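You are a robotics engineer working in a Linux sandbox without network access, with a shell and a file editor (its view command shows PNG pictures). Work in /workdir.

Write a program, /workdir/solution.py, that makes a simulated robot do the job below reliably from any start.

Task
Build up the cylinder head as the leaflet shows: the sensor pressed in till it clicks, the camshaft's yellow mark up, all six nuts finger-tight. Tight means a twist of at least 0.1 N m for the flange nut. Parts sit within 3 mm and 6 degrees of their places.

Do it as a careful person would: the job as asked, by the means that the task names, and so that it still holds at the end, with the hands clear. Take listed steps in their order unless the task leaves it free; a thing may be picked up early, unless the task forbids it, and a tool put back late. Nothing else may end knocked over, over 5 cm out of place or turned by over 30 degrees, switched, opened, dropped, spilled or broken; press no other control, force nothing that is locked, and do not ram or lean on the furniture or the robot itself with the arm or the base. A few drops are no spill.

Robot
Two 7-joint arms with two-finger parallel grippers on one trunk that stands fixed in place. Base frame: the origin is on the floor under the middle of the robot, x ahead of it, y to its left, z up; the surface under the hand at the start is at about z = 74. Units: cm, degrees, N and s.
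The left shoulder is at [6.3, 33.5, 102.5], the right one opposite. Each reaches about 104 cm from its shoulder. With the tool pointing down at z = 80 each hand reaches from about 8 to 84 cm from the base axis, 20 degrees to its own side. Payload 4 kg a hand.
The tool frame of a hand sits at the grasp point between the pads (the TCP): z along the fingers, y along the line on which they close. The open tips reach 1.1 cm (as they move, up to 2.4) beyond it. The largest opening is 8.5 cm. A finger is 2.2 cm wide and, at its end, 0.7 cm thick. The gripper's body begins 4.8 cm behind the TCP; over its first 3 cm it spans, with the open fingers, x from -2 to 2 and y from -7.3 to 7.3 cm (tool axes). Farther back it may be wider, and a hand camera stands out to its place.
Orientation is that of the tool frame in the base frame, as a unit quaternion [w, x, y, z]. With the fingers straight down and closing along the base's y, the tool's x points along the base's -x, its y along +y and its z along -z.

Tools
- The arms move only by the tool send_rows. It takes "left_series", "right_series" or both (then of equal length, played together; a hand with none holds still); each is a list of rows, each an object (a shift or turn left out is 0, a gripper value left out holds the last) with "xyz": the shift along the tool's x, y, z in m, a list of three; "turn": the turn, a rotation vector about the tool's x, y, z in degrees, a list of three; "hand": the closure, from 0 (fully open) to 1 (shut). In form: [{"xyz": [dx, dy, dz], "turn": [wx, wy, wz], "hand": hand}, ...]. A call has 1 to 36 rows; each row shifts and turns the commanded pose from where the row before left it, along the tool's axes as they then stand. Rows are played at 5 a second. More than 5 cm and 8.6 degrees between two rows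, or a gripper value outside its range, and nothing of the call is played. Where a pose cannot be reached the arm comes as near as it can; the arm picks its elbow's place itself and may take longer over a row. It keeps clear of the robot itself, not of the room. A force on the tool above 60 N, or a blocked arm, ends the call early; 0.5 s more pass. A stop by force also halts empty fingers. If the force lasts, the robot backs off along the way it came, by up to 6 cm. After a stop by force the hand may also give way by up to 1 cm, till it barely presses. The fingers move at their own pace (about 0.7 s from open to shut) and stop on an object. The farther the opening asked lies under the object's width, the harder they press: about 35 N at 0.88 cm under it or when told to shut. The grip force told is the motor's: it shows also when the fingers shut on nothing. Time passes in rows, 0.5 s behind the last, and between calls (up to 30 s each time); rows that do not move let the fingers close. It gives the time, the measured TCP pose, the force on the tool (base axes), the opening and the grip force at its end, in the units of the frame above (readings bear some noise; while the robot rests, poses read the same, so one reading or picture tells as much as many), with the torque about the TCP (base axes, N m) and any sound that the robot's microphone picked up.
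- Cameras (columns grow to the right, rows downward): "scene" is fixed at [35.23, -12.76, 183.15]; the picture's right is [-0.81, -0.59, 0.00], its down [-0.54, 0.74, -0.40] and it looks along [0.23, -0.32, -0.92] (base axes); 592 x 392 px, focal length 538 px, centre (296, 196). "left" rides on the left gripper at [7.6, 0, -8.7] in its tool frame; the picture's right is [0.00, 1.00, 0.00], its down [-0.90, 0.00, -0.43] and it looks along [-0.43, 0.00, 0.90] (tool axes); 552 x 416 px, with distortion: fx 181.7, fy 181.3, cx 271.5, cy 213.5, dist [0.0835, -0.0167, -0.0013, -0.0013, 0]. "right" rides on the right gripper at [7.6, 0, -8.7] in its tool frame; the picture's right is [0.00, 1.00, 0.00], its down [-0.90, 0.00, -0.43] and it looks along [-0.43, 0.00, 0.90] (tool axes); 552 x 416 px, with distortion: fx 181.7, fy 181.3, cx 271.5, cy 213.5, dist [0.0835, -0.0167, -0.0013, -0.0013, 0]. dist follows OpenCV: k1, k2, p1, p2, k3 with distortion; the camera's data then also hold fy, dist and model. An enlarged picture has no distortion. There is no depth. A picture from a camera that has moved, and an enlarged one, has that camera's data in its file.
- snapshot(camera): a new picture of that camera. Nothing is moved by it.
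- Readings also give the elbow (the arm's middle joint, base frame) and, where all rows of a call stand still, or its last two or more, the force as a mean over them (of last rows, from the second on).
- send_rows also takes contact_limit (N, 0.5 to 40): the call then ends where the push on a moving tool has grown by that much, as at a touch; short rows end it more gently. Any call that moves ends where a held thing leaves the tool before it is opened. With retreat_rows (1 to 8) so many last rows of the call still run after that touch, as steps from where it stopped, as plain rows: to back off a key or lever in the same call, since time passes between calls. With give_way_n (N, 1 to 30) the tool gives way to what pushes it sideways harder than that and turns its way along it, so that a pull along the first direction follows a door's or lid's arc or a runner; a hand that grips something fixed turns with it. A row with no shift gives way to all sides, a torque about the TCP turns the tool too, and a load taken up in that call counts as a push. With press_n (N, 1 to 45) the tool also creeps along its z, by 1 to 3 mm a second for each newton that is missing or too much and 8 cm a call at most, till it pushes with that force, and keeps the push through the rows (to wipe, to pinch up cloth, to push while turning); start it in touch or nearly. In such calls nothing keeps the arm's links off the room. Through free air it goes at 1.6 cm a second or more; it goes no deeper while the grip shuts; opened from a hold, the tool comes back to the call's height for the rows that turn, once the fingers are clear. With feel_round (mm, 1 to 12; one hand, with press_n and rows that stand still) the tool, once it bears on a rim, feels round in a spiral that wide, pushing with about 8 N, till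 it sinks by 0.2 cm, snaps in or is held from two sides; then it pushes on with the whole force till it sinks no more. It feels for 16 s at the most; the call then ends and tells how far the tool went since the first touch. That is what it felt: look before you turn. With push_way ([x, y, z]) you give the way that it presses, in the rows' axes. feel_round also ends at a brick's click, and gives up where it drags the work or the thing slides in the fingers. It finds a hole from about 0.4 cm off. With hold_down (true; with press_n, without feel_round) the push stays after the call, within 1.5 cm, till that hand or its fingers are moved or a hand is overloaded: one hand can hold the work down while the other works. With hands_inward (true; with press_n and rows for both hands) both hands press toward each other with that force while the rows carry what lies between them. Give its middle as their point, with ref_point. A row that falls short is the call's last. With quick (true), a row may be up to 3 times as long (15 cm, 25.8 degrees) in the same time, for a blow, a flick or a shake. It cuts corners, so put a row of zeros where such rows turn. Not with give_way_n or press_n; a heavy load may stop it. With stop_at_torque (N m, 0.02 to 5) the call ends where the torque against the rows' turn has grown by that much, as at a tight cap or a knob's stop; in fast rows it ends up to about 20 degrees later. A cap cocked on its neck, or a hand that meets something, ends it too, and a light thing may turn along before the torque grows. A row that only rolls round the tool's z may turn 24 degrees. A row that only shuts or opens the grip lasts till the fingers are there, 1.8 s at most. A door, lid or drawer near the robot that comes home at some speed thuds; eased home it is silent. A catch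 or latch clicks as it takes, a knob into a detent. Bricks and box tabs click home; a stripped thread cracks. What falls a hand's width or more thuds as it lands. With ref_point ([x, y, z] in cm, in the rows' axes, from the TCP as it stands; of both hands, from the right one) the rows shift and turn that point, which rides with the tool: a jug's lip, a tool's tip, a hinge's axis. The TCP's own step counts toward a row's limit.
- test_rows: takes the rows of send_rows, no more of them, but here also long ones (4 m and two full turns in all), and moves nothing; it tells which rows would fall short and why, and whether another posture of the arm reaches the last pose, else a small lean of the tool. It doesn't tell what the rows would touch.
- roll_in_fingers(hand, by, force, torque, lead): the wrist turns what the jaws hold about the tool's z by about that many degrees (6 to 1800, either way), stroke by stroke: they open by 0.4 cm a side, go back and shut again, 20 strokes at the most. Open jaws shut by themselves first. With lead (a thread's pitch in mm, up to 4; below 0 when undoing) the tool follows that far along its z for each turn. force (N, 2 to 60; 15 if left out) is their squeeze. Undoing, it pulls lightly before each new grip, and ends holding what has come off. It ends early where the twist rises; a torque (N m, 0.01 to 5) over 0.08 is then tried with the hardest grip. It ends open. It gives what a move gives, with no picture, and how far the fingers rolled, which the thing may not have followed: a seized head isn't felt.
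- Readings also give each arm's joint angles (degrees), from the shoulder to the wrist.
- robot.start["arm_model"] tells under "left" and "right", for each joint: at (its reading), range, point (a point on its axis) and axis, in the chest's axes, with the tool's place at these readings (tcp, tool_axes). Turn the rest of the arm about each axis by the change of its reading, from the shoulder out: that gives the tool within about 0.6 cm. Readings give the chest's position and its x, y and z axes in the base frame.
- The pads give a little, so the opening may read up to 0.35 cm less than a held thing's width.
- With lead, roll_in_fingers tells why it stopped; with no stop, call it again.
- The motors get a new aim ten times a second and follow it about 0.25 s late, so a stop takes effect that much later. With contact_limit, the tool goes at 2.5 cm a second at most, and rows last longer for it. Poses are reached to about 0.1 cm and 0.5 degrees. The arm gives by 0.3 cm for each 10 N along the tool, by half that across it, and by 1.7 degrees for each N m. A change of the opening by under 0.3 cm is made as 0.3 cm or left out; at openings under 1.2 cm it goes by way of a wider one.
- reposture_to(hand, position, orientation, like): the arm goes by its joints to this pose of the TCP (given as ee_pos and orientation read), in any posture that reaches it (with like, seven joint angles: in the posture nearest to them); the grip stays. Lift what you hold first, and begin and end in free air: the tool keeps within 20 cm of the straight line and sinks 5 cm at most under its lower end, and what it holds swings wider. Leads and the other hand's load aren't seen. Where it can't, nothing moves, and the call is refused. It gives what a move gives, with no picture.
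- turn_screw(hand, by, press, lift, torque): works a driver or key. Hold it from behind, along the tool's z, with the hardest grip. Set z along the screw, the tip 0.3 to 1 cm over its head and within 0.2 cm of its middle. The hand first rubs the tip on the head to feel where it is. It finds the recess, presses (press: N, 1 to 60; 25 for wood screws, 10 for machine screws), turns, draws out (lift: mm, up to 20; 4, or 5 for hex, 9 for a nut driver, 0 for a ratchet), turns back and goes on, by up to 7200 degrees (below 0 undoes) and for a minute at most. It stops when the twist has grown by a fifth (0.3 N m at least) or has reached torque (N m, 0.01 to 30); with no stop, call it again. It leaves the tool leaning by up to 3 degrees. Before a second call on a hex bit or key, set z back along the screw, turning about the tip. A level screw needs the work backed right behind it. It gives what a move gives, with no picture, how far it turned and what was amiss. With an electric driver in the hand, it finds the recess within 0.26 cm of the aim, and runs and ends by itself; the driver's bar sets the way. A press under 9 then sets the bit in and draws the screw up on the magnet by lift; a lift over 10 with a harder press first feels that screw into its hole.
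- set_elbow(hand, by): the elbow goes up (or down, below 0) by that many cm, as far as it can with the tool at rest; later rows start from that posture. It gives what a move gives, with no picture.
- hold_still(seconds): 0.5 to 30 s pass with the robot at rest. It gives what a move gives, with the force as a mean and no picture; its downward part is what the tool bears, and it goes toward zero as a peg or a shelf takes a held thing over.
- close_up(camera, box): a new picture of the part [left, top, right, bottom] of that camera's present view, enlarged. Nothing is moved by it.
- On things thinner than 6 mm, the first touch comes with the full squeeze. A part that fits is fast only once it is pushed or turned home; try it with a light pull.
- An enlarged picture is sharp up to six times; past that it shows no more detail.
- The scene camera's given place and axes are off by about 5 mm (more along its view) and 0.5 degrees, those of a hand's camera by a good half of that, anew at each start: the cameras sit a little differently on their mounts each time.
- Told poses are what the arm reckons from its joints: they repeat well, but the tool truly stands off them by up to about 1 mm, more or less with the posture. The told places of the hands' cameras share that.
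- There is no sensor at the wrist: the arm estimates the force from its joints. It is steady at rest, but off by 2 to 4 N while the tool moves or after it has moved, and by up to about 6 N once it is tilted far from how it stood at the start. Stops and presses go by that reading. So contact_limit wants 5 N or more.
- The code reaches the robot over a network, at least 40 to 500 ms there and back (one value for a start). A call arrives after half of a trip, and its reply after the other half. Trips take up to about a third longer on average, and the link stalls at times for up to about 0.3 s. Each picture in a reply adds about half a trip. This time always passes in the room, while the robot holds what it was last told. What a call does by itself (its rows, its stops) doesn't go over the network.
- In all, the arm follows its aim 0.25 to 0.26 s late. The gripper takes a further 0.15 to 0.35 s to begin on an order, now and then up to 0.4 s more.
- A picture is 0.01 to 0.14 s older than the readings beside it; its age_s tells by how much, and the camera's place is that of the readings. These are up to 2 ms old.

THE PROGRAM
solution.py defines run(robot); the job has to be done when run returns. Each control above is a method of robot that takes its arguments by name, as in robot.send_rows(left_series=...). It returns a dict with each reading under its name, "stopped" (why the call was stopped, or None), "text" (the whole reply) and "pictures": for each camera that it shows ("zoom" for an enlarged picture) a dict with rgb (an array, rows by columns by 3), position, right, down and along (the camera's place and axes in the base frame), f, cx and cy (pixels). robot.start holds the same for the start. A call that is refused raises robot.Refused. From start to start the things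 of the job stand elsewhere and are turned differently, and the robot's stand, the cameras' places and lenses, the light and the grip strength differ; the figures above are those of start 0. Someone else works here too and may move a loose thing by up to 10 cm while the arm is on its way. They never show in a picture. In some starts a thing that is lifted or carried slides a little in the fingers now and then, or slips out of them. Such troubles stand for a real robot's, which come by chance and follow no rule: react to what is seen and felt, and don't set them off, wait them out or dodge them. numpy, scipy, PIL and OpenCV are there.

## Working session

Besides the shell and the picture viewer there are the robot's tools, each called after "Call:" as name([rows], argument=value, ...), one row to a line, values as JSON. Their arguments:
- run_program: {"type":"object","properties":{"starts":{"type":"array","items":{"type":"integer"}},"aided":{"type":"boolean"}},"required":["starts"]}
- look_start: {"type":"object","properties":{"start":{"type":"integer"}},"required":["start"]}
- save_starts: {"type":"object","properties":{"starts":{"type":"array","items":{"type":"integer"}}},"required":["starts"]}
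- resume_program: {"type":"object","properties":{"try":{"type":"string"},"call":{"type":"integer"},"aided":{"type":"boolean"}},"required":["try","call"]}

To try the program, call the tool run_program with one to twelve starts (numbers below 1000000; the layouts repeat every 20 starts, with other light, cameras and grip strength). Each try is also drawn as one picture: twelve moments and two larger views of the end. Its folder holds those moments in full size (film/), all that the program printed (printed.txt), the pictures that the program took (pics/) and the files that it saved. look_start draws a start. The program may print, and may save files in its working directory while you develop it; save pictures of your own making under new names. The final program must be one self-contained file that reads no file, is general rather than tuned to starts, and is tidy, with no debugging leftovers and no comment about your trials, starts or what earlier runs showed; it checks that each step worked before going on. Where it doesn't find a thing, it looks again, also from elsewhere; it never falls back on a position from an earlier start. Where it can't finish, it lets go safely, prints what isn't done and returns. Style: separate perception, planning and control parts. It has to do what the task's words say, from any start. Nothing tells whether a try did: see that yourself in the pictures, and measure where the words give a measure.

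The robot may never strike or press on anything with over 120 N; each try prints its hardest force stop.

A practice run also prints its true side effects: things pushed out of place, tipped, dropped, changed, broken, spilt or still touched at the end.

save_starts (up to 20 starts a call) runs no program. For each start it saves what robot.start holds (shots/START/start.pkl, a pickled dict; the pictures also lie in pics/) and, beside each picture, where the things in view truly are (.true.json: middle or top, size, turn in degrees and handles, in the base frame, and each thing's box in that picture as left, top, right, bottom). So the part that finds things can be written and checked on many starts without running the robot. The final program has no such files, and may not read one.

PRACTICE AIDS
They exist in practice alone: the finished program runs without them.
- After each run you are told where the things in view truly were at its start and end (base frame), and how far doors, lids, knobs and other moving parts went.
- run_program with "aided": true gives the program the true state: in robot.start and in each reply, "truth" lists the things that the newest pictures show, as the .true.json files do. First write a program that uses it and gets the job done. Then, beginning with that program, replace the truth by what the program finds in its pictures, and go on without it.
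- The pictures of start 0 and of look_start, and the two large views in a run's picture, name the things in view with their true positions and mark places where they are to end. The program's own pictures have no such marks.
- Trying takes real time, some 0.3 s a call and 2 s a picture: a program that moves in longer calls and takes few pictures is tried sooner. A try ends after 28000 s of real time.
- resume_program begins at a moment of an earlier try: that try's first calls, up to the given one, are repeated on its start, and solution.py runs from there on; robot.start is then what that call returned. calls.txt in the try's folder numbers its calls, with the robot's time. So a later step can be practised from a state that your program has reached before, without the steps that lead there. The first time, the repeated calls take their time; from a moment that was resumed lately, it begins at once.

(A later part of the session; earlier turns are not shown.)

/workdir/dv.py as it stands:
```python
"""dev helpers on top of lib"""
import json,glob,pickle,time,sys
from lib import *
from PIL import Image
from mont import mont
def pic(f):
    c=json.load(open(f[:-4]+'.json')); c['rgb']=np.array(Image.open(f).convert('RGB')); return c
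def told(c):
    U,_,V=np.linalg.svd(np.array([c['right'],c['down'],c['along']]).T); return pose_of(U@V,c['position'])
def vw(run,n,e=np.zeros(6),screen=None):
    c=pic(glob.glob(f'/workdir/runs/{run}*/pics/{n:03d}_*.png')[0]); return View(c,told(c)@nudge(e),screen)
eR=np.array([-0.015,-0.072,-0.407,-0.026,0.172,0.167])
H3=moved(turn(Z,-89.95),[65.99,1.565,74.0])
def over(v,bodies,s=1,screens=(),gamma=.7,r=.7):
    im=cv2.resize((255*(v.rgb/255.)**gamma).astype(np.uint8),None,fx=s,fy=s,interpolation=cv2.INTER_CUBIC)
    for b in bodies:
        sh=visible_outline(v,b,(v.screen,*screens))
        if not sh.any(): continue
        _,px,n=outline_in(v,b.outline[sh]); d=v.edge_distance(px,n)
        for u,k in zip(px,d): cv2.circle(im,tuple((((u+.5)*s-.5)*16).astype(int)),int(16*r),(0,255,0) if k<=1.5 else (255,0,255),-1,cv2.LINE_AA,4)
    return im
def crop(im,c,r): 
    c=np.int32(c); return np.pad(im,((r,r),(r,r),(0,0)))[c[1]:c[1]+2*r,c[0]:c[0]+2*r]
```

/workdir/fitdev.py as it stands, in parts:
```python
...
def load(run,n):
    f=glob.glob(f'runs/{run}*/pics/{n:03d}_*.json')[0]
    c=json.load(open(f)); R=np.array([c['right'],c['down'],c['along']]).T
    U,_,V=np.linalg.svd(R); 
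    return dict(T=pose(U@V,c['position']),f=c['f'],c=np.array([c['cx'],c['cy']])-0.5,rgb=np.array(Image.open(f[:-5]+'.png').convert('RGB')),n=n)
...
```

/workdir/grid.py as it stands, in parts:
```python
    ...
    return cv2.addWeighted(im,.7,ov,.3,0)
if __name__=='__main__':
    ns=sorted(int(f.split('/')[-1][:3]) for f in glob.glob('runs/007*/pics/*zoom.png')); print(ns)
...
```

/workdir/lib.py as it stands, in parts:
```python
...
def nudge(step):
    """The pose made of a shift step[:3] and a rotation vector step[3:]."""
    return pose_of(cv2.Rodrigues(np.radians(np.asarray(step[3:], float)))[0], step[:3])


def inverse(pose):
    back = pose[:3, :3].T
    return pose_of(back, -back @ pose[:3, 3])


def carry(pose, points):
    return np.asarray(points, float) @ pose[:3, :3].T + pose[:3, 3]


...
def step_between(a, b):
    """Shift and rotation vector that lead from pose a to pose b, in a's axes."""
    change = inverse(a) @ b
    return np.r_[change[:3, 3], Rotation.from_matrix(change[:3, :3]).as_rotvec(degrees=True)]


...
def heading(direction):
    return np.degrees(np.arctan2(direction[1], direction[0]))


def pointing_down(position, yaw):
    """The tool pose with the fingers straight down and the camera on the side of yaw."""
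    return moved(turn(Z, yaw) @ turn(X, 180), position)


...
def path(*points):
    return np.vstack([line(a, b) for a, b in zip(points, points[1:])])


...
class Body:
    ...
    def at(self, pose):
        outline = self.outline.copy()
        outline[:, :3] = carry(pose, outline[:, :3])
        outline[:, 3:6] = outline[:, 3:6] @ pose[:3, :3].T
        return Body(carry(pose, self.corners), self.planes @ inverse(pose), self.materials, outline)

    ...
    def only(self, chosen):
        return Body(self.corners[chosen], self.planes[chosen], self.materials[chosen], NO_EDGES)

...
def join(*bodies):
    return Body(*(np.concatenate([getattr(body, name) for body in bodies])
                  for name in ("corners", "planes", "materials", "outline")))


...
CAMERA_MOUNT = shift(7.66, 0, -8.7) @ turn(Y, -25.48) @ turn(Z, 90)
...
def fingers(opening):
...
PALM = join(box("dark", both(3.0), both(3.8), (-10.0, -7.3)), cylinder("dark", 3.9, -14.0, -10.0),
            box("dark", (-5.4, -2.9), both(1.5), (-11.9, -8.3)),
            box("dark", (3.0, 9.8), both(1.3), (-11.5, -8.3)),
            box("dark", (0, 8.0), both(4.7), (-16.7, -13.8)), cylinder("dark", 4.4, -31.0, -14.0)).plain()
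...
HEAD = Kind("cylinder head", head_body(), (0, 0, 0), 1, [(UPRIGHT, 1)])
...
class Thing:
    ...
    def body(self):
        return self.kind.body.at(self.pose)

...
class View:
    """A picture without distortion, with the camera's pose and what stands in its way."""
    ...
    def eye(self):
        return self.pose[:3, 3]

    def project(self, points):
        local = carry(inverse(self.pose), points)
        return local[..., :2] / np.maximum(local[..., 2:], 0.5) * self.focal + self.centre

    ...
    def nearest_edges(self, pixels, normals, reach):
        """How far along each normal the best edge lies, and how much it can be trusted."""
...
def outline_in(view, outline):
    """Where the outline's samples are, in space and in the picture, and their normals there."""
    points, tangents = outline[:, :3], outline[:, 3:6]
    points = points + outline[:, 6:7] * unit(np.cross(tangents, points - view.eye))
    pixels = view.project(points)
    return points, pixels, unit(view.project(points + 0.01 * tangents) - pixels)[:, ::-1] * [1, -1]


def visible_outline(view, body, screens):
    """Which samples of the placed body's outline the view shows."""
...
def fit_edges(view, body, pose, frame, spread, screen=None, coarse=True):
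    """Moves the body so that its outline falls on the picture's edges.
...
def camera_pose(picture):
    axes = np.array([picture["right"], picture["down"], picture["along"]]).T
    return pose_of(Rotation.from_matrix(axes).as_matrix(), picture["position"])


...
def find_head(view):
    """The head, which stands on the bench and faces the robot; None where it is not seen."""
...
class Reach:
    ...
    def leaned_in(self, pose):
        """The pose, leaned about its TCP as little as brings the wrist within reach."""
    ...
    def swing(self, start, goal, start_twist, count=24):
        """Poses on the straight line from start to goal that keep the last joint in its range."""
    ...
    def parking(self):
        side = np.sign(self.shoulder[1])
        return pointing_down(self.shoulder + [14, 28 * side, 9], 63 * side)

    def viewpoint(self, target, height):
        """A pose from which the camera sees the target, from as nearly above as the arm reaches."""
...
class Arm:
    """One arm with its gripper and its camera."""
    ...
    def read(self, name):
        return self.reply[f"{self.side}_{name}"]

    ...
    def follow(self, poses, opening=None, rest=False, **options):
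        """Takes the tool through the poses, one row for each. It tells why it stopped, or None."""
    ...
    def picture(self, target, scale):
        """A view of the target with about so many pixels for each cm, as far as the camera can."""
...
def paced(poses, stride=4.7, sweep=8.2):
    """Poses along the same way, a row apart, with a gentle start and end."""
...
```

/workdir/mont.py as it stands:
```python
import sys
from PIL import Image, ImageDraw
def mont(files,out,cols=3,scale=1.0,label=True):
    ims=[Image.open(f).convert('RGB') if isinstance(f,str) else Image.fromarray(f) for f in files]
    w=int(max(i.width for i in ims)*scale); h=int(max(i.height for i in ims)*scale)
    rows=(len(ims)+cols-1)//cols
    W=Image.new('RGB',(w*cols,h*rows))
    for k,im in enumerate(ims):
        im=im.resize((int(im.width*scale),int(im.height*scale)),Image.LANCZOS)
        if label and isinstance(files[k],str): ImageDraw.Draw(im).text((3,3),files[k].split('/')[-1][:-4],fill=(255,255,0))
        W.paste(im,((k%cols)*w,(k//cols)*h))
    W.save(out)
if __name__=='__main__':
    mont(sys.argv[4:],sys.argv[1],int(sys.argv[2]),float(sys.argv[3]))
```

View /workdir/v/a.png

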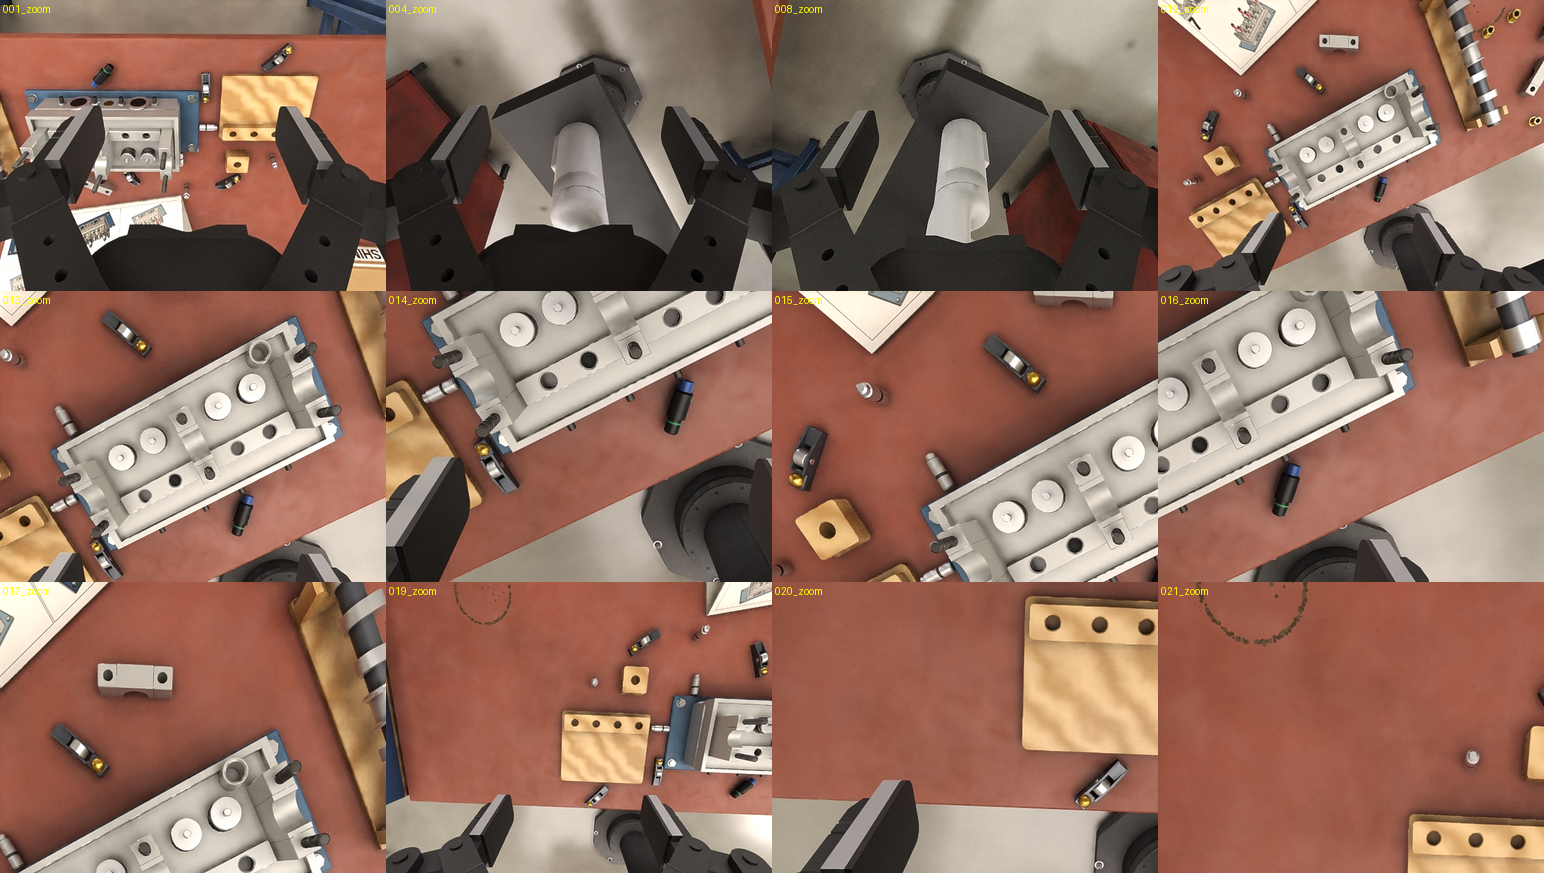

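```bash
cd /workdir && cat > solution.py <<'E'
import sys,time,pickle; sys.path.insert(0,'/workdir')
from lib import *
def run(robot):
    t0=time.time(); arms=[Arm(robot,s) for s in('left','right')]; log=[]
    def keep(tag,a,v): log.append(dict(tag=tag,side=a.side,pose=a.pose,mount=a.mount,w=a.opening,rgb=v.rgb,f=v.focal,c=v.centre+.5,j=a.read('joint angles')))
    def go(a,P):
        stop=a.follow(paced(a.reach.swing(a.aim,P,a.twist)),rest=True)
        if stop: print(a.side,stop)
    for a in arms:
        keep('fingers',a,a.picture(carry(a.pose,[0,0,-.5]),33))
        go(a,a.reach.parking())
    r=robot.snapshot(camera='scene'); p=r['pictures']['scene']; v=View(p,camera_pose(p))
    head=find_head(v); log.append(dict(tag='scene',p=p,head=head.pose))
    last=None
    for x in (0,-34,36):
        tgt=carry(head.pose,[x,2,0]); a=min(arms,key=lambda a:(a.reach.viewpoint(tgt,38)[1],a is not last))
        if last and a is not last: go(last,last.reach.parking())
        last=a; P,back=a.reach.viewpoint(tgt,38); go(a,P)
        keep('wide',a,a.picture(tgt,7))
        if x==0: keep('head',a,a.picture(tgt+8*Z,15))
        for dx in(-9,9):
            for dy in(-10,10): keep('tile',a,a.picture(carry(head.pose,[x+dx,2+dy,0]),15))
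        keep('fingers',a,a.picture(carry(a.pose,[0,0,-.5]),33))
    # extra head views for calibration checks
    for a in arms:
        tgt=carry(head.pose,[0,0,8]); P,back=a.reach.viewpoint(tgt,24)
        if back>12: continue
        if a is not last: go(last,last.reach.parking())
        last=a
        for roll in (0,100,-100):
            Q=a.reach.leaned_in(pointing_down(tgt+17*Z,heading(P[:3,0])+roll)) if roll else P
            go(a,Q); keep('head',a,a.picture(tgt,17))
    pickle.dump(log,open('log.pkl','wb')); print('real',round(t0)%10000,round(time.time()-t0))
E
```

```text
(no output)
```

Call:
run_program(starts=[20,24,36,26,32,37,38,27])

```text
start 20: the program ran to its end; ended at 61 s after 41 calls; force stops 0; side effects: none; picture: runs/015_start20/film.png
truly, at the start (base frame, cm): lash adjuster middle [69.2, -46.9, 75.8], turned 1.0 degrees; roller follower middle [76.1, -49.1, 74.9], turned -150.0 degrees; lash adjuster middle [82.7, -29.5, 75.8], turned 74.0 degrees; roller follower middle [83.5, -45.7, 74.9], turned -69.0 degrees; lash adjuster middle [84.9, -20.6, 75.8], turned 0.0 degrees; roller follower middle [88.7, -16.6, 74.9], turned 130.0 degrees; lash adjuster middle [48.5, -33.1, 75.8], turned 163.0 degrees; roller follower middle [41.4, -43.7, 74.9], turned 115.0 degrees; camshaft middle [40.1, -63.4, 78.1], turned 139.0 degrees; bearing cap middle [58.0, -63.4, 74.9], turned 12.0 degrees; bearing cap middle [18.8, -60.7, 74.9], turned -61.0 degrees; bearing cap middle [31.4, -72.6, 74.9], turned 14.0 degrees; flange nut middle [37.9, -72.0, 74.6], turned 128.0 degrees; flange nut middle [28.4, -78.0, 74.6], turned -103.0 degrees; flange nut middle [48.3, -83.0, 74.6], turned -147.0 degrees; flange nut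 middle [31.6, -46.3, 74.6], turned -125.0 degrees
truly, at the end (base frame, cm): lash adjuster middle [69.2, -46.9, 75.8], turned 1.0 degrees; roller follower middle [76.1, -49.1, 74.9], turned -150.0 degrees; lash adjuster middle [82.7, -29.5, 75.8], turned 74.0 degrees; roller follower middle [83.5, -45.7, 74.9], turned -69.0 degrees; lash adjuster middle [84.9, -20.6, 75.8], turned 0.0 degrees; roller follower middle [88.7, -16.6, 74.9], turned 130.0 degrees; lash adjuster middle [48.5, -33.1, 75.8], turned 163.0 degrees; roller follower middle [41.4, -43.7, 74.9], turned 115.0 degrees; camshaft middle [40.1, -63.4, 78.1], turned 139.0 degrees; bearing cap middle [58.0, -63.4, 74.9], turned 12.0 degrees; bearing cap middle [18.8, -60.7, 74.9], turned -61.0 degrees; bearing cap middle [31.4, -72.6, 74.9], turned 14.0 degrees; flange nut middle [31.6, -46.3, 74.6], turned -125.0 degrees; flange nut middle [36.5, -48.7, 74.6], turned -47.0 degrees; camshaft sensor middle [55.7, -29.5, 75.0], turned -84.0 degrees; camshaft rest middle [39.2, -62.6, 76.2], turned 139.0 degrees
real 4328 49

start 24: the program crashed; ended at 14 s after 5 calls; force stops 0; side effects: none; picture: runs/015_start24/film.png
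truly, at the start (base frame, cm): lash adjuster middle [50.4, 39.9, 75.8], turned -163.0 degrees; roller follower middle [64.3, 60.7, 74.9], turned -18.0 degrees; lash adjuster middle [53.0, 27.5, 75.8], turned 70.0 degrees; roller follower middle [59.5, 50.6, 75.8], turned 28.0 degrees; lash adjuster middle [53.5, 49.9, 75.8], turned 171.0 degrees; roller follower middle [54.3, 59.0, 74.9], turned -80.0 degrees; lash adjuster middle [55.5, 23.5, 75.8], turned 33.0 degrees; roller follower middle [53.5, 41.3, 74.7], turned 2.0 degrees; camshaft middle [65.0, 2.2, 76.7], turned -1.0 degrees; bearing cap middle [69.3, -12.6, 74.9], turned -77.0 degrees; bearing cap middle [64.3, -19.3, 74.9], turned 88.0 degrees; bearing cap middle [84.2, -14.2, 74.9], turned 67.0 degrees; flange nut middle [73.6, -36.7, 74.6], turned 173.0 degrees; flange nut middle [81.7, -2.9, 74.6], turned -49.0 degrees; flange nut middle [59.5, -26.7, 74.6], turned -104.0 degrees; flange nut middle [52.8, 9.4, 74.6], turned 100.0 degrees
truly, at the end (base frame, cm): lash adjuster middle [50.4, 39.9, 75.8], turned -163.0 degrees; roller follower middle [64.3, 60.7, 74.9], turned -18.0 degrees; lash adjuster middle [53.0, 27.5, 75.8], turned 70.0 degrees; roller follower middle [59.5, 50.6, 75.8], turned 28.0 degrees; lash adjuster middle [53.5, 49.9, 75.8], turned 171.0 degrees; roller follower middle [54.3, 59.0, 74.9], turned -80.0 degrees; lash adjuster middle [55.5, 23.5, 75.8], turned 33.0 degrees; roller follower middle [53.5, 41.3, 74.7], turned 2.0 degrees; camshaft middle [65.0, 2.2, 76.7], turned -1.0 degrees; bearing cap middle [69.3, -12.6, 74.9], turned -77.0 degrees; bearing cap middle [64.3, -19.3, 74.9], turned 88.0 degrees; bearing cap middle [84.2, -14.2, 74.9], turned 67.0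 degrees; flange nut middle [73.6, -36.7, 74.6], turned 173.0 degrees; flange nut middle [81.7, -2.9, 74.6], turned -49.0 degrees; flange nut middle [59.5, -26.7, 74.6], turned -104.0 degrees; flange nut middle [52.8, 9.4, 74.6], turned 100.0 degrees
Traceback (most recent call last):
  File "solution.py", line 13, in run
    head=find_head(v); log.append(dict(tag='scene',p=p,head=head.pose))
                                                            ^^^^^^^^^
AttributeError: 'NoneType' object has no attribute 'pose'

start 36: the program ran to its end; ended at 61 s after 40 calls; force stops 0; side effects: none; picture: runs/015_start36/film.png
truly, at the start (base frame, cm): lash adjuster middle [47.2, 72.1, 75.8], turned 131.0 degrees; roller follower middle [28.8, 89.6, 74.9], turned 97.0 degrees; lash adjuster middle [44.7, 70.4, 75.8], turned 112.0 degrees; roller follower middle [12.1, 82.5, 74.9], turned 19.0 degrees; lash adjuster middle [22.3, 54.7, 75.8], turned 131.0 degrees; roller follower middle [15.5, 69.4, 75.8], turned 86.0 degrees; lash adjuster middle [34.3, 49.0, 76.6], turned -33.0 degrees; roller follower middle [26.5, 59.3, 75.5], turned 82.0 degrees; camshaft middle [64.1, 36.7, 78.1], turned -141.0 degrees; bearing cap middle [38.9, 37.9, 74.9], turned 137.0 degrees; bearing cap middle [58.2, 63.4, 74.9], turned -83.0 degrees; bearing cap middle [76.0, 19.2, 74.9], turned -109.0 degrees; flange nut middle [52.8, 22.7, 74.6], turned 32.0 degrees; flange nut middle [78.3, 46.9, 74.6], turned 35.0 degrees; flange nut middle [77.7, 24.9, 74.6], turned 104.0 degrees; flange nut middle [66.0, 26.7, 74.6], turned -20.0 degrees
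truly, at the end (base frame, cm): lash adjuster middle [47.2, 72.1, 75.8], turned 131.0 degrees; roller follower middle [28.8, 89.6, 74.9], turned 97.0 degrees; lash adjuster middle [44.7, 70.4, 75.8], turned 112.0 degrees; roller follower middle [12.1, 82.5, 74.9], turned 19.0 degrees; lash adjuster middle [22.3, 54.7, 75.8], turned 131.0 degrees; roller follower middle [15.5, 69.4, 75.8], turned 86.0 degrees; lash adjuster middle [34.3, 49.0, 76.6], turned -33.0 degrees; roller follower middle [26.5, 59.3, 75.5], turned 82.0 degrees; camshaft middle [64.1, 36.7, 78.1], turned -141.0 degrees; bearing cap middle [38.9, 37.9, 74.9], turned 137.0 degrees; bearing cap middle [58.2, 63.4, 74.9], turned -83.0 degrees; bearing cap middle [76.0, 19.2, 74.9], turned -109.0 degrees; flange nut middle [52.8, 22.7, 74.6], turned 32.0 degrees; flange nut middle [78.3, 46.9, 74.6], turned 35.0 degrees; flange nut middle [77.7, 24.9, 74.6], turned 104.0 degrees; flange nut middle [66.0, 26.7, 74.6], turned -20.0 degrees
real 4343 49

start 26: the program ran to its end; ended at 80 s after 42 calls; force stops 0; side effects: none; picture: runs/015_start26/film.png
truly, at the start (base frame, cm): lash adjuster middle [61.1, 30.6, 76.7], turned -9.0 degrees; roller follower middle [53.0, 19.0, 74.9], turned 32.0 degrees; lash adjuster middle [52.8, 11.3, 75.8], turned 10.0 degrees; roller follower middle [54.0, 48.4, 75.4], turned 5.0 degrees; lash adjuster middle [76.3, 43.0, 75.8], turned -56.0 degrees; roller follower middle [63.9, 24.8, 74.7], turned 91.0 degrees; lash adjuster middle [55.6, 8.2, 75.8], turned 116.0 degrees; roller follower middle [82.4, 26.7, 74.9], turned -63.0 degrees; camshaft middle [68.1, -14.6, 78.1], turned -177.0 degrees; bearing cap middle [78.5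, -0.2, 74.9], turned 158.0 degrees; bearing cap middle [77.3, -22.8, 74.9], turned -67.0 degrees; bearing cap middle [63.0, -25.5, 74.9], turned -68.0 degrees; flange nut middle [50.8, -7.1, 74.6], turned -39.0 degrees; flange nut middle [66.5, -34.8, 74.6], turned 102.0 degrees; flange nut middle [70.7, -25.5, 74.6], turned -109.0 degrees; flange nut middle [52.7, -40.6, 74.6], turned 111.0 degrees
truly, at the end (base frame, cm): lash adjuster middle [61.1, 30.6, 76.7], turned -9.0 degrees; roller follower middle [53.0, 19.0, 74.9], turned 32.0 degrees; lash adjuster middle [52.8, 11.3, 75.8], turned 10.0 degrees; roller follower middle [54.0, 48.4, 75.4], turned 5.0 degrees; lash adjuster middle [76.3, 43.0, 75.8], turned -56.0 degrees; roller follower middle [63.9, 24.8, 74.7], turned 91.0 degrees; lash adjuster middle [55.6, 8.2, 75.8], turned 116.0 degrees; roller follower middle [82.4, 26.7, 74.9], turned -63.0 degrees; camshaft middle [68.1, -14.6, 78.1], turned -177.0 degrees; bearing cap middle [78.5, -0.2, 74.9], turned 158.0 degrees; bearing cap middle [77.3, -22.8, 74.9], turned -67.0 degrees; bearing cap middle [63.0, -25.5, 74.9], turned -68.0 degrees; flange nut middle [50.8, -7.1, 74.6], turned -39.0 degrees; flange nut middle [66.5, -34.8, 74.6], turned 102.0 degrees; flange nut middle [70.7, -25.5, 74.6], turned -109.0 degrees; flange nut middle [52.7, -40.6, 74.6], turned 111.0 degrees
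real 4328 58

start 32: the program ran to its end; ended at 95 s after 42 calls; force stops 0; side effects: none; picture: runs/015_start32/film.png
truly, at the start (base frame, cm): lash adjuster middle [52.7, 43.8, 75.8], turned -146.0 degrees; roller follower middle [63.9, 39.1, 75.8], turned -52.0 degrees; lash adjuster middle [83.0, 34.3, 75.8], turned -165.0 degrees; roller follower middle [56.3, 17.2, 74.7], turned -172.0 degrees; lash adjuster middle [53.1, 7.7, 75.8], turned -97.0 degrees; roller follower middle [55.1, 28.9, 75.8], turned 51.0 degrees; lash adjuster middle [57.1, 44.0, 75.8], turned 19.0 degrees; roller follower middle [52.9, 11.5, 74.9], turned -83.0 degrees; camshaft middle [81.3, 7.7, 76.2], turned -87.0 degrees; bearing cap middle [53.7, 1.1, 74.9], turned -124.0 degrees; bearing cap middle [58.8, -27.4, 74.9], turned 72.0 degrees; bearing cap middle [71.3, -49.3, 74.9], turned 135.0 degrees; flange nut middle [55.2, -14.5, 74.6], turned -7.0 degrees; flange nut middle [77.7, -29.5, 74.6], turned 15.0 degrees; flange nut middle [66.9, -31.1, 74.6], turned 91.0 degrees; flange nut middle [75.8, -34.0, 74.6], turned 176.0 degrees
truly, at the end (base frame, cm): lash adjuster middle [52.7, 43.8, 75.8], turned -146.0 degrees; roller follower middle [63.9, 39.1, 75.8], turned -52.0 degrees; lash adjuster middle [83.0, 34.3, 75.8], turned -165.0 degrees; roller follower middle [56.3, 17.2, 74.7], turned -172.0 degrees; lash adjuster middle [53.1, 7.7, 75.8], turned -97.0 degrees; roller follower middle [55.1, 28.9, 75.8], turned 51.0 degrees; lash adjuster middle [57.1, 44.0, 75.8], turned 19.0 degrees; roller follower middle [52.9, 11.5, 74.9], turned -83.0 degrees; camshaft middle [81.3, 7.7, 76.2], turned -87.0 degrees; bearing cap middle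 [53.7, 1.1, 74.9], turned -124.0 degrees; bearing cap middle [58.8, -27.4, 74.9], turned 72.0 degrees; bearing cap middle [71.3, -49.3, 74.9], turned 135.0 degrees; flange nut middle [55.2, -14.5, 74.6], turned -7.0 degrees; flange nut middle [77.7, -29.5, 74.6], turned 15.0 degrees; flange nut middle [66.9, -31.1, 74.6], turned 91.0 degrees; flange nut middle [75.8, -34.0, 74.6], turned 176.0 degrees
real 4328 66

start 37: the program ran to its end; ended at 69 s after 42 calls; force stops 0; side effects: none; picture: runs/015_start37/film.png
truly, at the start (base frame, cm): lash adjuster middle [59.3, 34.7, 74.6], turned 178.0 degrees; roller follower middle [52.7, 58.9, 74.9], turned 178.0 degrees; lash adjuster middle [53.8, 16.1, 75.8], turned -139.0 degrees; roller follower middle [79.2, 33.5, 74.9], turned -137.0 degrees; lash adjuster middle [52.2, 46.5, 75.8], turned -125.0 degrees; roller follower middle [55.8, 29.7, 75.3], turned -116.0 degrees; lash adjuster middle [71.9, 46.8, 75.8], turned -90.0 degrees; roller follower middle [53.5, 23.2, 74.9], turned 133.0 degrees; camshaft middle [71.3, -5.3, 78.1], turned -170.0 degrees; bearing cap middle [81.7, -18.5, 74.9], turned 164.0 degrees; bearing cap middle [69.5, -18.9, 74.9], turned -14.0 degrees; bearing cap middle [68.9, -27.6, 74.9], turned 126.0 degrees; flange nut middle [88.4, -23.1, 74.6], turned -86.0 degrees; flange nut middle [82.0, 12.3, 74.6], turned -140.0 degrees; flange nut middle [59.5, -19.6, 74.6], turned 96.0 degrees; flange nut middle [54.1, -9.5, 74.6], turned 28.0 degrees
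truly, at the end (base frame, cm): lash adjuster middle [59.3, 34.7, 74.6], turned 178.0 degrees; roller follower middle [52.7, 58.9, 74.9], turned 178.0 degrees; lash adjuster middle [53.8, 16.1, 75.8], turned -139.0 degrees; roller follower middle [79.2, 33.5, 74.9], turned -137.0 degrees; lash adjuster middle [52.2, 46.5, 75.8], turned -125.0 degrees; roller follower middle [55.8, 29.7, 75.3], turned -116.0 degrees; lash adjuster middle [71.9, 46.8, 75.8], turned -90.0 degrees; roller follower middle [53.5, 23.2, 74.9], turned 133.0 degrees; camshaft middle [71.3, -5.3, 78.1], turned -170.0 degrees; bearing cap middle [81.7, -18.5, 74.9], turned 164.0 degrees; bearing cap middle [69.5, -18.9, 74.9], turned -14.0 degrees; bearing cap middle [68.9, -27.6, 74.9], turned 126.0 degrees; flange nut middle [88.4, -23.1, 74.6], turned -86.0 degrees; flange nut middle [82.0, 12.3, 74.6], turned -140.0 degrees; flange nut middle [59.5, -19.6, 74.6], turned 96.0 degrees; flange nut middle [54.1, -9.5, 74.6], turned 28.0 degrees
real 4344 55

start 38: the program ran to its end; ended at 69 s after 42 calls; force stops 0; side effects: none; picture: runs/015_start38/film.png
truly, at the start (base frame, cm): lash adjuster middle [73.3, 25.3, 75.8], turned 10.0 degrees; roller follower middle [75.8, 35.3, 74.9], turned -93.0 degrees; lash adjuster middle [54.2, 3.0, 75.8], turned -52.0 degrees; roller follower middle [51.7, 21.4, 74.9], turned -149.0 degrees; lash adjuster middle [87.9, 21.1, 75.8], turned -2.0 degrees; roller follower middle [55.5, 10.1, 74.9], turned -7.0 degrees; lash adjuster middle [58.9, 23.7, 76.7], turned 29.0 degrees; roller follower middle [54.2, 38.7, 74.9], turned -5.0 degrees; camshaft middle [82.8, -4.0, 76.2], turned 89.0 degrees; bearing cap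 middle [58.3, -55.1, 74.9], turned 61.0 degrees; bearing cap middle [74.8, -40.1, 74.9], turned -140.0 degrees; bearing cap middle [59.4, -34.3, 74.9], turned 55.0 degrees; flange nut middle [77.2, -18.2, 74.6], turned 13.0 degrees; flange nut middle [62.5, -41.3, 74.6], turned 65.0 degrees; flange nut middle [53.4, -42.7, 74.6], turned 114.0 degrees; flange nut middle [78.5, -32.9, 74.6], turned 124.0 degrees
truly, at the end (base frame, cm): lash adjuster middle [73.3, 25.3, 75.8], turned 10.0 degrees; roller follower middle [75.8, 35.3, 74.9], turned -93.0 degrees; lash adjuster middle [54.2, 3.0, 75.8], turned -52.0 degrees; roller follower middle [51.7, 21.4, 74.9], turned -149.0 degrees; lash adjuster middle [87.9, 21.1, 75.8], turned -2.0 degrees; roller follower middle [55.5, 10.1, 74.9], turned -7.0 degrees; lash adjuster middle [58.9, 23.7, 76.7], turned 29.0 degrees; roller follower middle [54.2, 38.7, 74.9], turned -5.0 degrees; camshaft middle [82.8, -4.0, 76.2], turned 89.0 degrees; bearing cap middle [58.3, -55.1, 74.9], turned 61.0 degrees; bearing cap middle [74.8, -40.1, 74.9], turned -140.0 degrees; bearing cap middle [59.4, -34.3, 74.9], turned 55.0 degrees; flange nut middle [77.2, -18.2, 74.6], turned 13.0 degrees; flange nut middle [62.5, -41.3, 74.6], turned 65.0 degrees; flange nut middle [53.4, -42.7, 74.6], turned 114.0 degrees; flange nut middle [78.5, -32.9, 74.6], turned 124.0 degrees
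real 4342 54

start 27: the program ran to its end; ended at 62 s after 40 calls; force stops 0; side effects: none; picture: runs/015_start27/film.png
truly, at the start (base frame, cm): lash adjuster middle [46.4, 68.4, 75.8], turned -119.0 degrees; roller follower middle [40.7, 72.9, 74.9], turned 50.0 degrees; lash adjuster middle [30.6, 73.9, 75.8], turned 162.0 degrees; roller follower middle [40.3, 56.5, 75.7], turned -84.0 degrees; lash adjuster middle [51.8, 56.3, 75.8], turned -104.0 degrees; roller follower middle [29.5, 85.1, 74.9], turned -33.0 degrees; lash adjuster middle [50.6, 64.7, 75.8], turned 10.0 degrees; roller follower middle [12.5, 67.8, 74.9], turned -66.0 degrees; camshaft middle [43.7, 34.0, 76.2], turned 130.0 degrees; bearing cap middle [72.1, 22.6, 74.9], turned 145.0 degrees; bearing cap middle [62.2, 52.2, 74.9], turned -19.0 degrees; bearing cap middle [78.9, 9.4, 74.9], turned 31.0 degrees; flange nut middle [67.8, 43.3, 74.6], turned -147.0 degrees; flange nut middle [68.5, 7.2, 74.6], turned -154.0 degrees; flange nut middle [76.1, 42.9, 74.6], turned 53.0 degrees; flange nut middle [73.0, 40.9, 74.6], turned -73.0 degrees
truly, at the end (base frame, cm): lash adjuster middle [46.4, 68.4, 75.8], turned -119.0 degrees; roller follower middle [40.7, 72.9, 74.9], turned 50.0 degrees; lash adjuster middle [30.6, 73.9, 75.8], turned 162.0 degrees; roller follower middle [40.3, 56.5, 75.7], turned -84.0 degrees; lash adjuster middle [51.8, 56.3, 75.8], turned -104.0 degrees; roller follower middle [29.5, 85.1, 74.9], turned -33.0 degrees; lash adjuster middle [50.6, 64.7, 75.8], turned 10.0 degrees; roller follower middle [12.5, 67.8, 74.9], turned -66.0 degrees; camshaft middle [43.7, 34.0, 76.2], turned 130.0 degrees; bearing cap middle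 [72.1, 22.6, 74.9], turned 145.0 degrees; bearing cap middle [62.2, 52.2, 74.9], turned -19.0 degrees; bearing cap middle [78.9, 9.4, 74.9], turned 31.0 degrees; flange nut middle [67.8, 43.3, 74.6], turned -147.0 degrees; flange nut middle [68.5, 7.2, 74.6], turned -154.0 degrees; flange nut middle [76.1, 42.9, 74.6], turned 53.0 degrees; flange nut middle [73.0, 40.9, 74.6], turned -73.0 degrees
real 4342 49
```

```bash
cd /workdir
python3 mont.py v/a.png 4 0.65 $(for s in 24 20 36 26 32 37 38 27; do ls runs/015_start$s/pics/*scene.png | tail -1; done)
```

```text
(no output)
```

View /workdir/v/a.png

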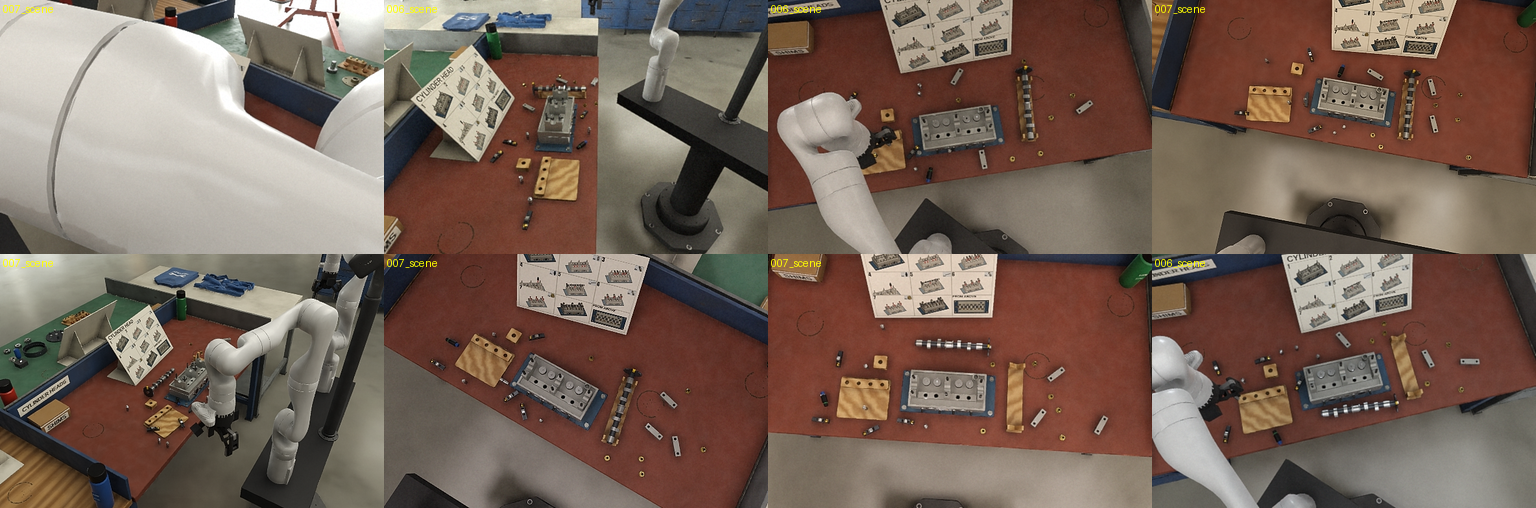

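```bash
cd /workdir && cat >> dv.py <<'E'
LOGS={3:'014_start3',**{s:f'015_start{s}' for s in (20,36,26,32,37,38,27)}}
def logof(s): return pickle.load(open(f'/workdir/runs/{LOGS[s]}/log.pkl','rb'))
def lv(e,mount=None,screen=True):
    m=e['mount'] if mount is None else mount
    return View(dict(rgb=e['rgb'],f=e['f'],cx=e['c'][0],cy=e['c'][1]),e['pose']@m,join(fingers(e['w']),PALM.only([0])).at(e['pose']) if screen else None)
E
cat > t2.py <<'E'
from dv import *
I=[]
for s,k in ((3,2),(37,3)):
    e=[e for e in logof(s) if e['tag']=='fingers'][k]; print(e['side'],e['w'])
    m=e['mount']@(nudge(eR) if s==3 else np.eye(4))
    v=lv(e,m,False); b=fingers(e['w']).at(e['pose'])
    im=over(v,[b],2,gamma=.45,r=.9); 
    for c in np.r_[v.project(b.corners),v.project(PALM.only([0]).at(e['pose']).corners)]: cv2.polylines(im,[cv2.convexHull(np.int32(c*2))],True,(255,255,0),1)
    I.append(im)
mont(I,'v/a.png',1,1)
E
python3 t2.py
```

```text
right 8.52
left 8.52
```

View /workdir/v/a.png

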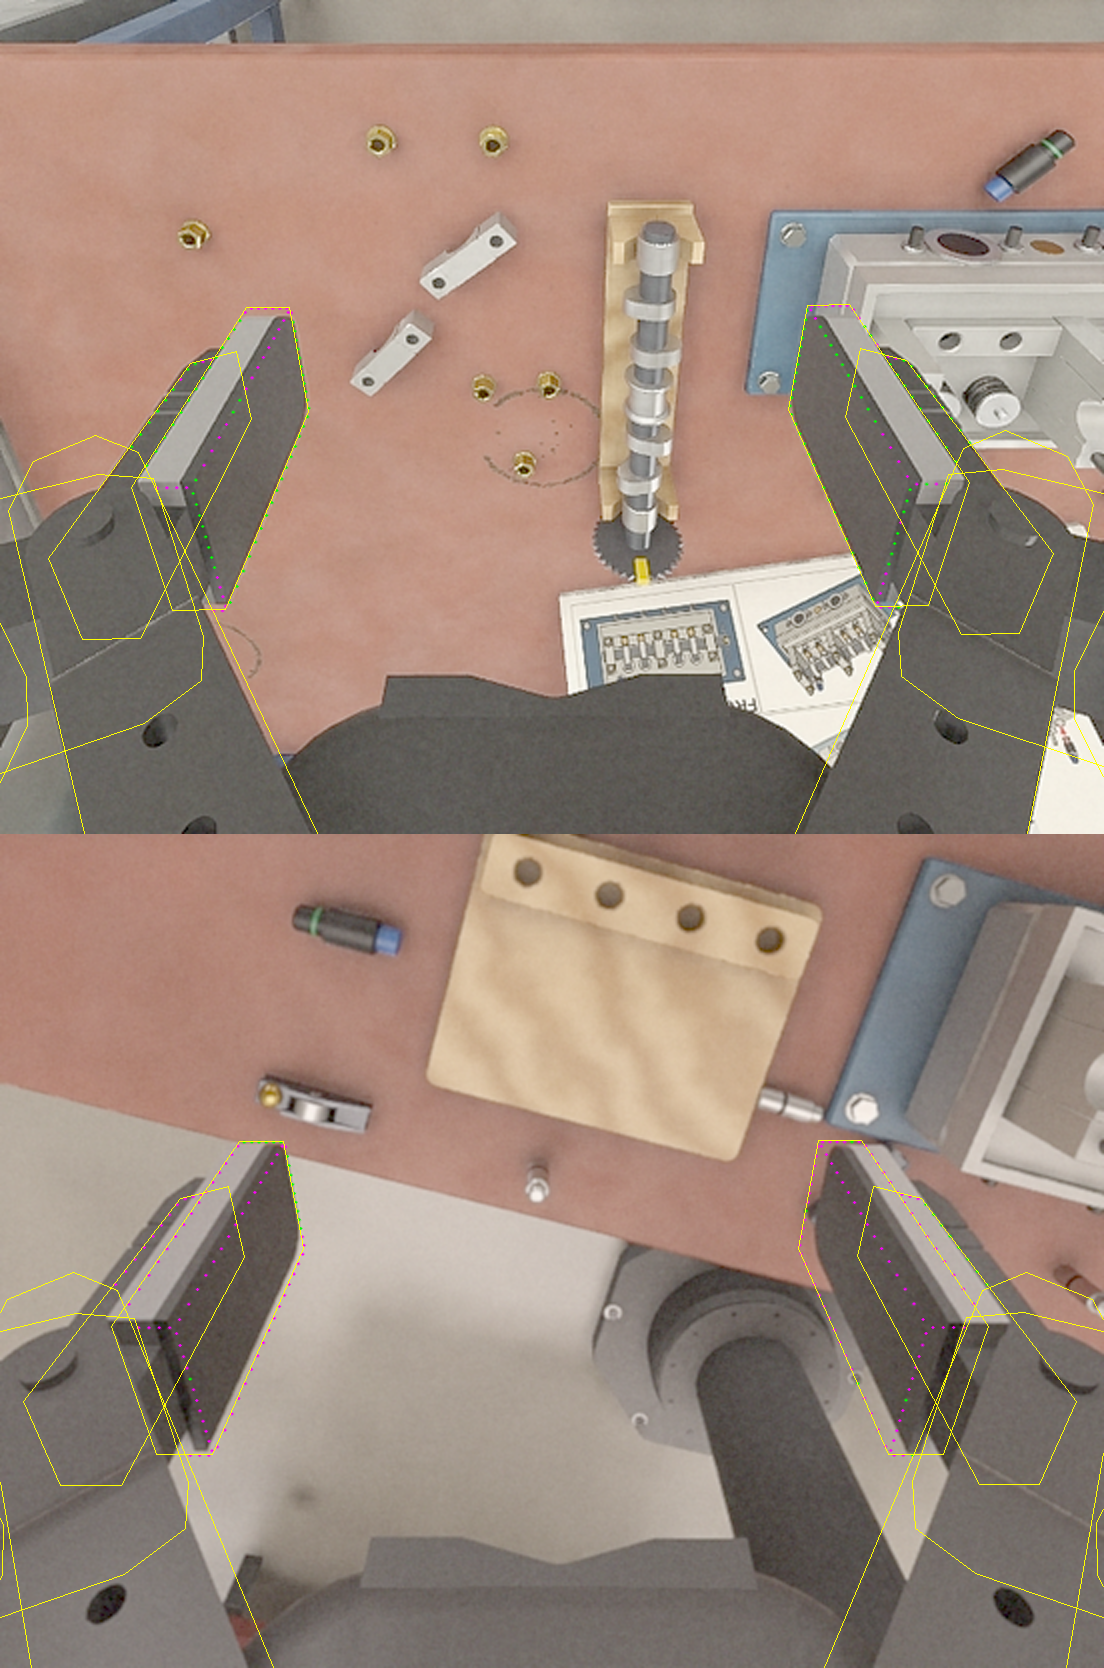

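```bash
cd /workdir && cat > bund.py <<'E'
"""dev: multi-view head fit -> head pose + mount errors"""
from dv import *
def joint(views,body,H,es,iters=(4,3,2,2,2),post=True):
    # views: list of (entry); es: dict side->6 vec. per-view pose noise as nuisance
    sides=sorted(es); n=6+6*len(sides)+6*len(views); x=np.zeros(n)
    sp=np.r_[[1,1,1,.01,.01,2],np.tile([.3,.3,.3,.4,.4,.4],len(sides)),np.tile([.04,.04,.04,.04,.04,.04],len(views))]
    for i,sd in enumerate(sides): x[6+6*i:12+6*i]=es[sd]
    V=[lv(e) for e in views]
    def setv(k,x):
        e=views[k]; i=sides.index(e['side']); o=6+6*len(sides)+6*k
        V[k].pose=e['pose']@nudge(x[o:o+6])@e['mount']@nudge(x[6+6*i:12+6*i]); return np.r_[0:6,6+6*i:12+6*i,o:o+6]
    for r in iters:
        J=[];O=[];T=[]
        for k,v in enumerate(V):
            idx=setv(k,x); b=body.at(H@nudge(x[:6])); sh=visible_outline(v,b,(v.screen,))
            _,px,nr=outline_in(v,b.outline[sh]); off,tr=v.nearest_edges(px,nr,r); Jk=np.zeros((len(px),n))
            for j in idx:
                y=x.copy(); y[j]+=.01; setv(k,y); _,p2,_=outline_in(v,body.at(H@nudge(y[:6])).outline[sh]); Jk[:,j]=((p2-px)*nr).sum(1)*100
            setv(k,x); J.append(Jk);O.append(off);T.append(tr)
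        J=np.vstack(J);O=np.concatenate(O);T=np.concatenate(T); d=np.zeros(n)
        for _ in range(6):
            w=T/(1+((J@d-O)/(.3*r))**2)**2
            A=J.T@(J*w[:,None])+np.diag(1/sp**2); d=np.linalg.solve(A,J.T@(w*O)-x/sp**2)
        x+=d
    return H@nudge(x[:6]),{sd:x[6+6*i:12+6*i] for i,sd in enumerate(sides)},x[6+6*len(sides):].reshape(-1,6),np.sqrt(np.diag(np.linalg.inv(A)))
if __name__=='__main__':
    out={}
    for s in LOGS:
        if s==3: continue
        L=logof(s); H=[e for e in L if e['tag']=='scene'][0]['head']; views=[e for e in L if e['tag']=='head']
        from scipy.optimize import least_squares
        fits=[]
        for e in views:
            v=lv(e); f=fit_edges(v,HEAD.body,H,H,(.7,.7,.7,.5,.5,1)); f=fit_edges(v,HEAD.body,f.pose,f.pose,(.2,.2,.2,.5,.5,.5)); fits.append(f)
        print(s,[round(f.support,2) for f in fits])
        sides=sorted({e['side'] for e in views})
        def res(x):
            r=[x[3:5]*100,x[6:]*.1]
            for e,f in zip(views,fits):
                C=e['pose']@e['mount']; i=sides.index(e['side'])
                r.append(step_between(H@nudge(x[:6]),C@nudge(x[6+6*i:12+6*i])@inverse(C)@f.pose)*[1,1,1,.2,.2,.2])
            return np.concatenate(r)
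        x=least_squares(res,np.zeros(6+6*len(sides))).x
        H2,es,pv,sd=joint(views,HEAD.body,H@nudge(x[:6]),{k:x[6+6*i:12+6*i] for i,k in enumerate(sides)})
        print('  head',H2[:3,3].round(2),round(heading(H2[:3,0]),2),'scene err',step_between(H2,H).round(1),'pv',pv.std(0).round(3))
        for k in es: print('  ',k,es[k].round(3),'mount',step_between(CAMERA_MOUNT,[e for e in views if e['side']==k][0]['mount']).round(2))
        print('   sd',sd[6:12].round(3))
        out[s]=(H2,es)
    pickle.dump(out,open('bund.pkl','wb'))
E
time python3 bund.py
```

```text
20 [np.float64(0.87), np.float64(0.77), np.float64(0.73), np.float64(0.76), np.float64(0.87), np.float64(0.85), np.float64(0.87)]
  head [ 54.77 -45.59  73.9 ] -134.93 scene err [ 0.5 -0.4  0.2  0.   0.  -0.2] pv [0.022 0.033 0.02  0.015 0.017 0.006]
   left [ 0.222  0.019  0.108  0.027  0.189 -0.249] mount [ 0.02 -0.02 -0.02  0.08 -0.13 -0.02]
   right [ 0.137 -0.167 -0.253  0.288  0.079 -0.144] mount [-0.06 -0.02  0.01  0.13 -0.07 -0.09]
   sd [0.026 0.033 0.047 0.035 0.039 0.056]
36 [np.float64(0.89), np.float64(0.88), np.float64(0.87), np.float64(0.84), np.float64(0.86), np.float64(0.82), np.float64(0.83)]
  head [42.09 51.29 73.9 ] -45.18 scene err [ 0.2 -1.3  0.1 -0.  -0.  -0. ] pv [0.007 0.023 0.019 0.021 0.012 0.013]
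   left [-0.008 -0.009  0.075  0.226  0.031  0.112] mount [ 0.03  0.03 -0.01 -0.08  0.09 -0.03]
   right [ 0.124  0.12  -0.014  0.047 -0.148  0.051] mount [-0.06  0.01  0.05 -0.09  0.08  0.07]
   sd [0.025 0.033 0.051 0.031 0.036 0.058]
26 [np.float64(0.87), np.float64(0.86), np.float64(0.87), np.float64(0.82), np.float64(0.84), np.float64(0.83), np.float64(0.85)]
  head [65.96  6.4  74.41] -90.02 scene err [ 0.8  1.1 -0.4  0.   0.   0.5] pv [0.012 0.018 0.007 0.019 0.018 0.013]
   left [-0.282 -0.34   0.344  0.463 -0.142  0.009] mount [ 0.04  0.01 -0.   -0.01 -0.12 -0.01]
   right [ 0.221  0.354 -0.062 -0.216 -0.025 -0.033] mount [-0.04 -0.01  0.05 -0.03 -0.07 -0.01]
   sd [0.027 0.054 0.126 0.03  0.057 0.139]
32 [np.float64(0.86), np.float64(0.84), np.float64(0.85), np.float64(0.79), np.float64(0.85), np.float64(0.82), np.float64(0.86)]
  head [65.97  1.46 73.9 ] -89.87 scene err [ 0.6  0.3 -0.   0.  -0.   0.5] pv [0.014 0.016 0.01  0.026 0.023 0.012]
   left [-0.009  0.327 -0.199 -0.164  0.307  0.12 ] mount [-0.    0.02  0.02  0.14  0.05 -0.06]
   right [ 0.106 -0.042  0.215 -0.047 -0.087 -0.049] mount [-0.09  0.    0.01  0.14  0.08 -0.03]
   sd [0.028 0.057 0.134 0.032 0.064 0.157]
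37 [np.float64(0.87), np.float64(0.84), np.float64(0.86), np.float64(0.81), np.float64(0.86), np.float64(0.84), np.float64(0.85)]
  head [65.99 16.48 74.1 ] -89.84 scene err [ 0.6  0.6 -0.5  0.  -0.  -0.1] pv [0.004 0.014 0.018 0.024 0.018 0.015]
   left [-0.093  0.238  0.279  0.047  0.03  -0.284] mount [ 0.01  0.03 -0.    0.06  0.08 -0.01]
   right [-0.062  0.168  0.487  0.071 -0.06  -0.274] mount [-0.05 -0.03  0.05  0.01  0.02  0.  ]
   sd [0.026 0.045 0.095 0.032 0.046 0.099]
38 [np.float64(0.83), np.float64(0.82), np.float64(0.77), np.float64(0.79), np.float64(0.86), np.float64(0.85), np.float64(0.84)]
  head [65.98 -3.54 73.88] -90.36 scene err [ 0.  -0.5  0.3  0.   0.   0.4] pv [0.014 0.026 0.01  0.019 0.017 0.006]
   left [ 0.076  0.028  0.082  0.284 -0.33   0.243] mount [ 0.06  0.01 -0.    0.06 -0.02  0.04]
   right [-0.22   0.386  0.269  0.024 -0.046  0.234] mount [-0.08 -0.09  0.05  0.02 -0.01 -0.02]
   sd [0.028 0.057 0.132 0.033 0.063 0.156]
27 [np.float64(0.82), np.float64(0.8), np.float64(0.79), np.float64(0.77), np.float64(0.82), np.float64(0.82), np.float64(0.82)]
  head [49.19 44.22 73.97] -45.14 scene err [ 0.4 -0.1  0.1  0.   0.   0.2] pv [0.009 0.012 0.01  0.01  0.008 0.007]
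   left [-0.063  0.054 -0.178  0.045 -0.23  -0.194] mount [-0.02  0.01 -0.04 -0.09  0.02  0.01]
   right [-0.28  -0.144 -0.203  0.06   0.202  0.185] mount [-0.07  0.    0.04 -0.1  -0.02  0.02]
   sd [0.025 0.034 0.055 0.033 0.038 0.063]
real	0m24.082s
user	0m45.150s
sys	0m1.392s
```

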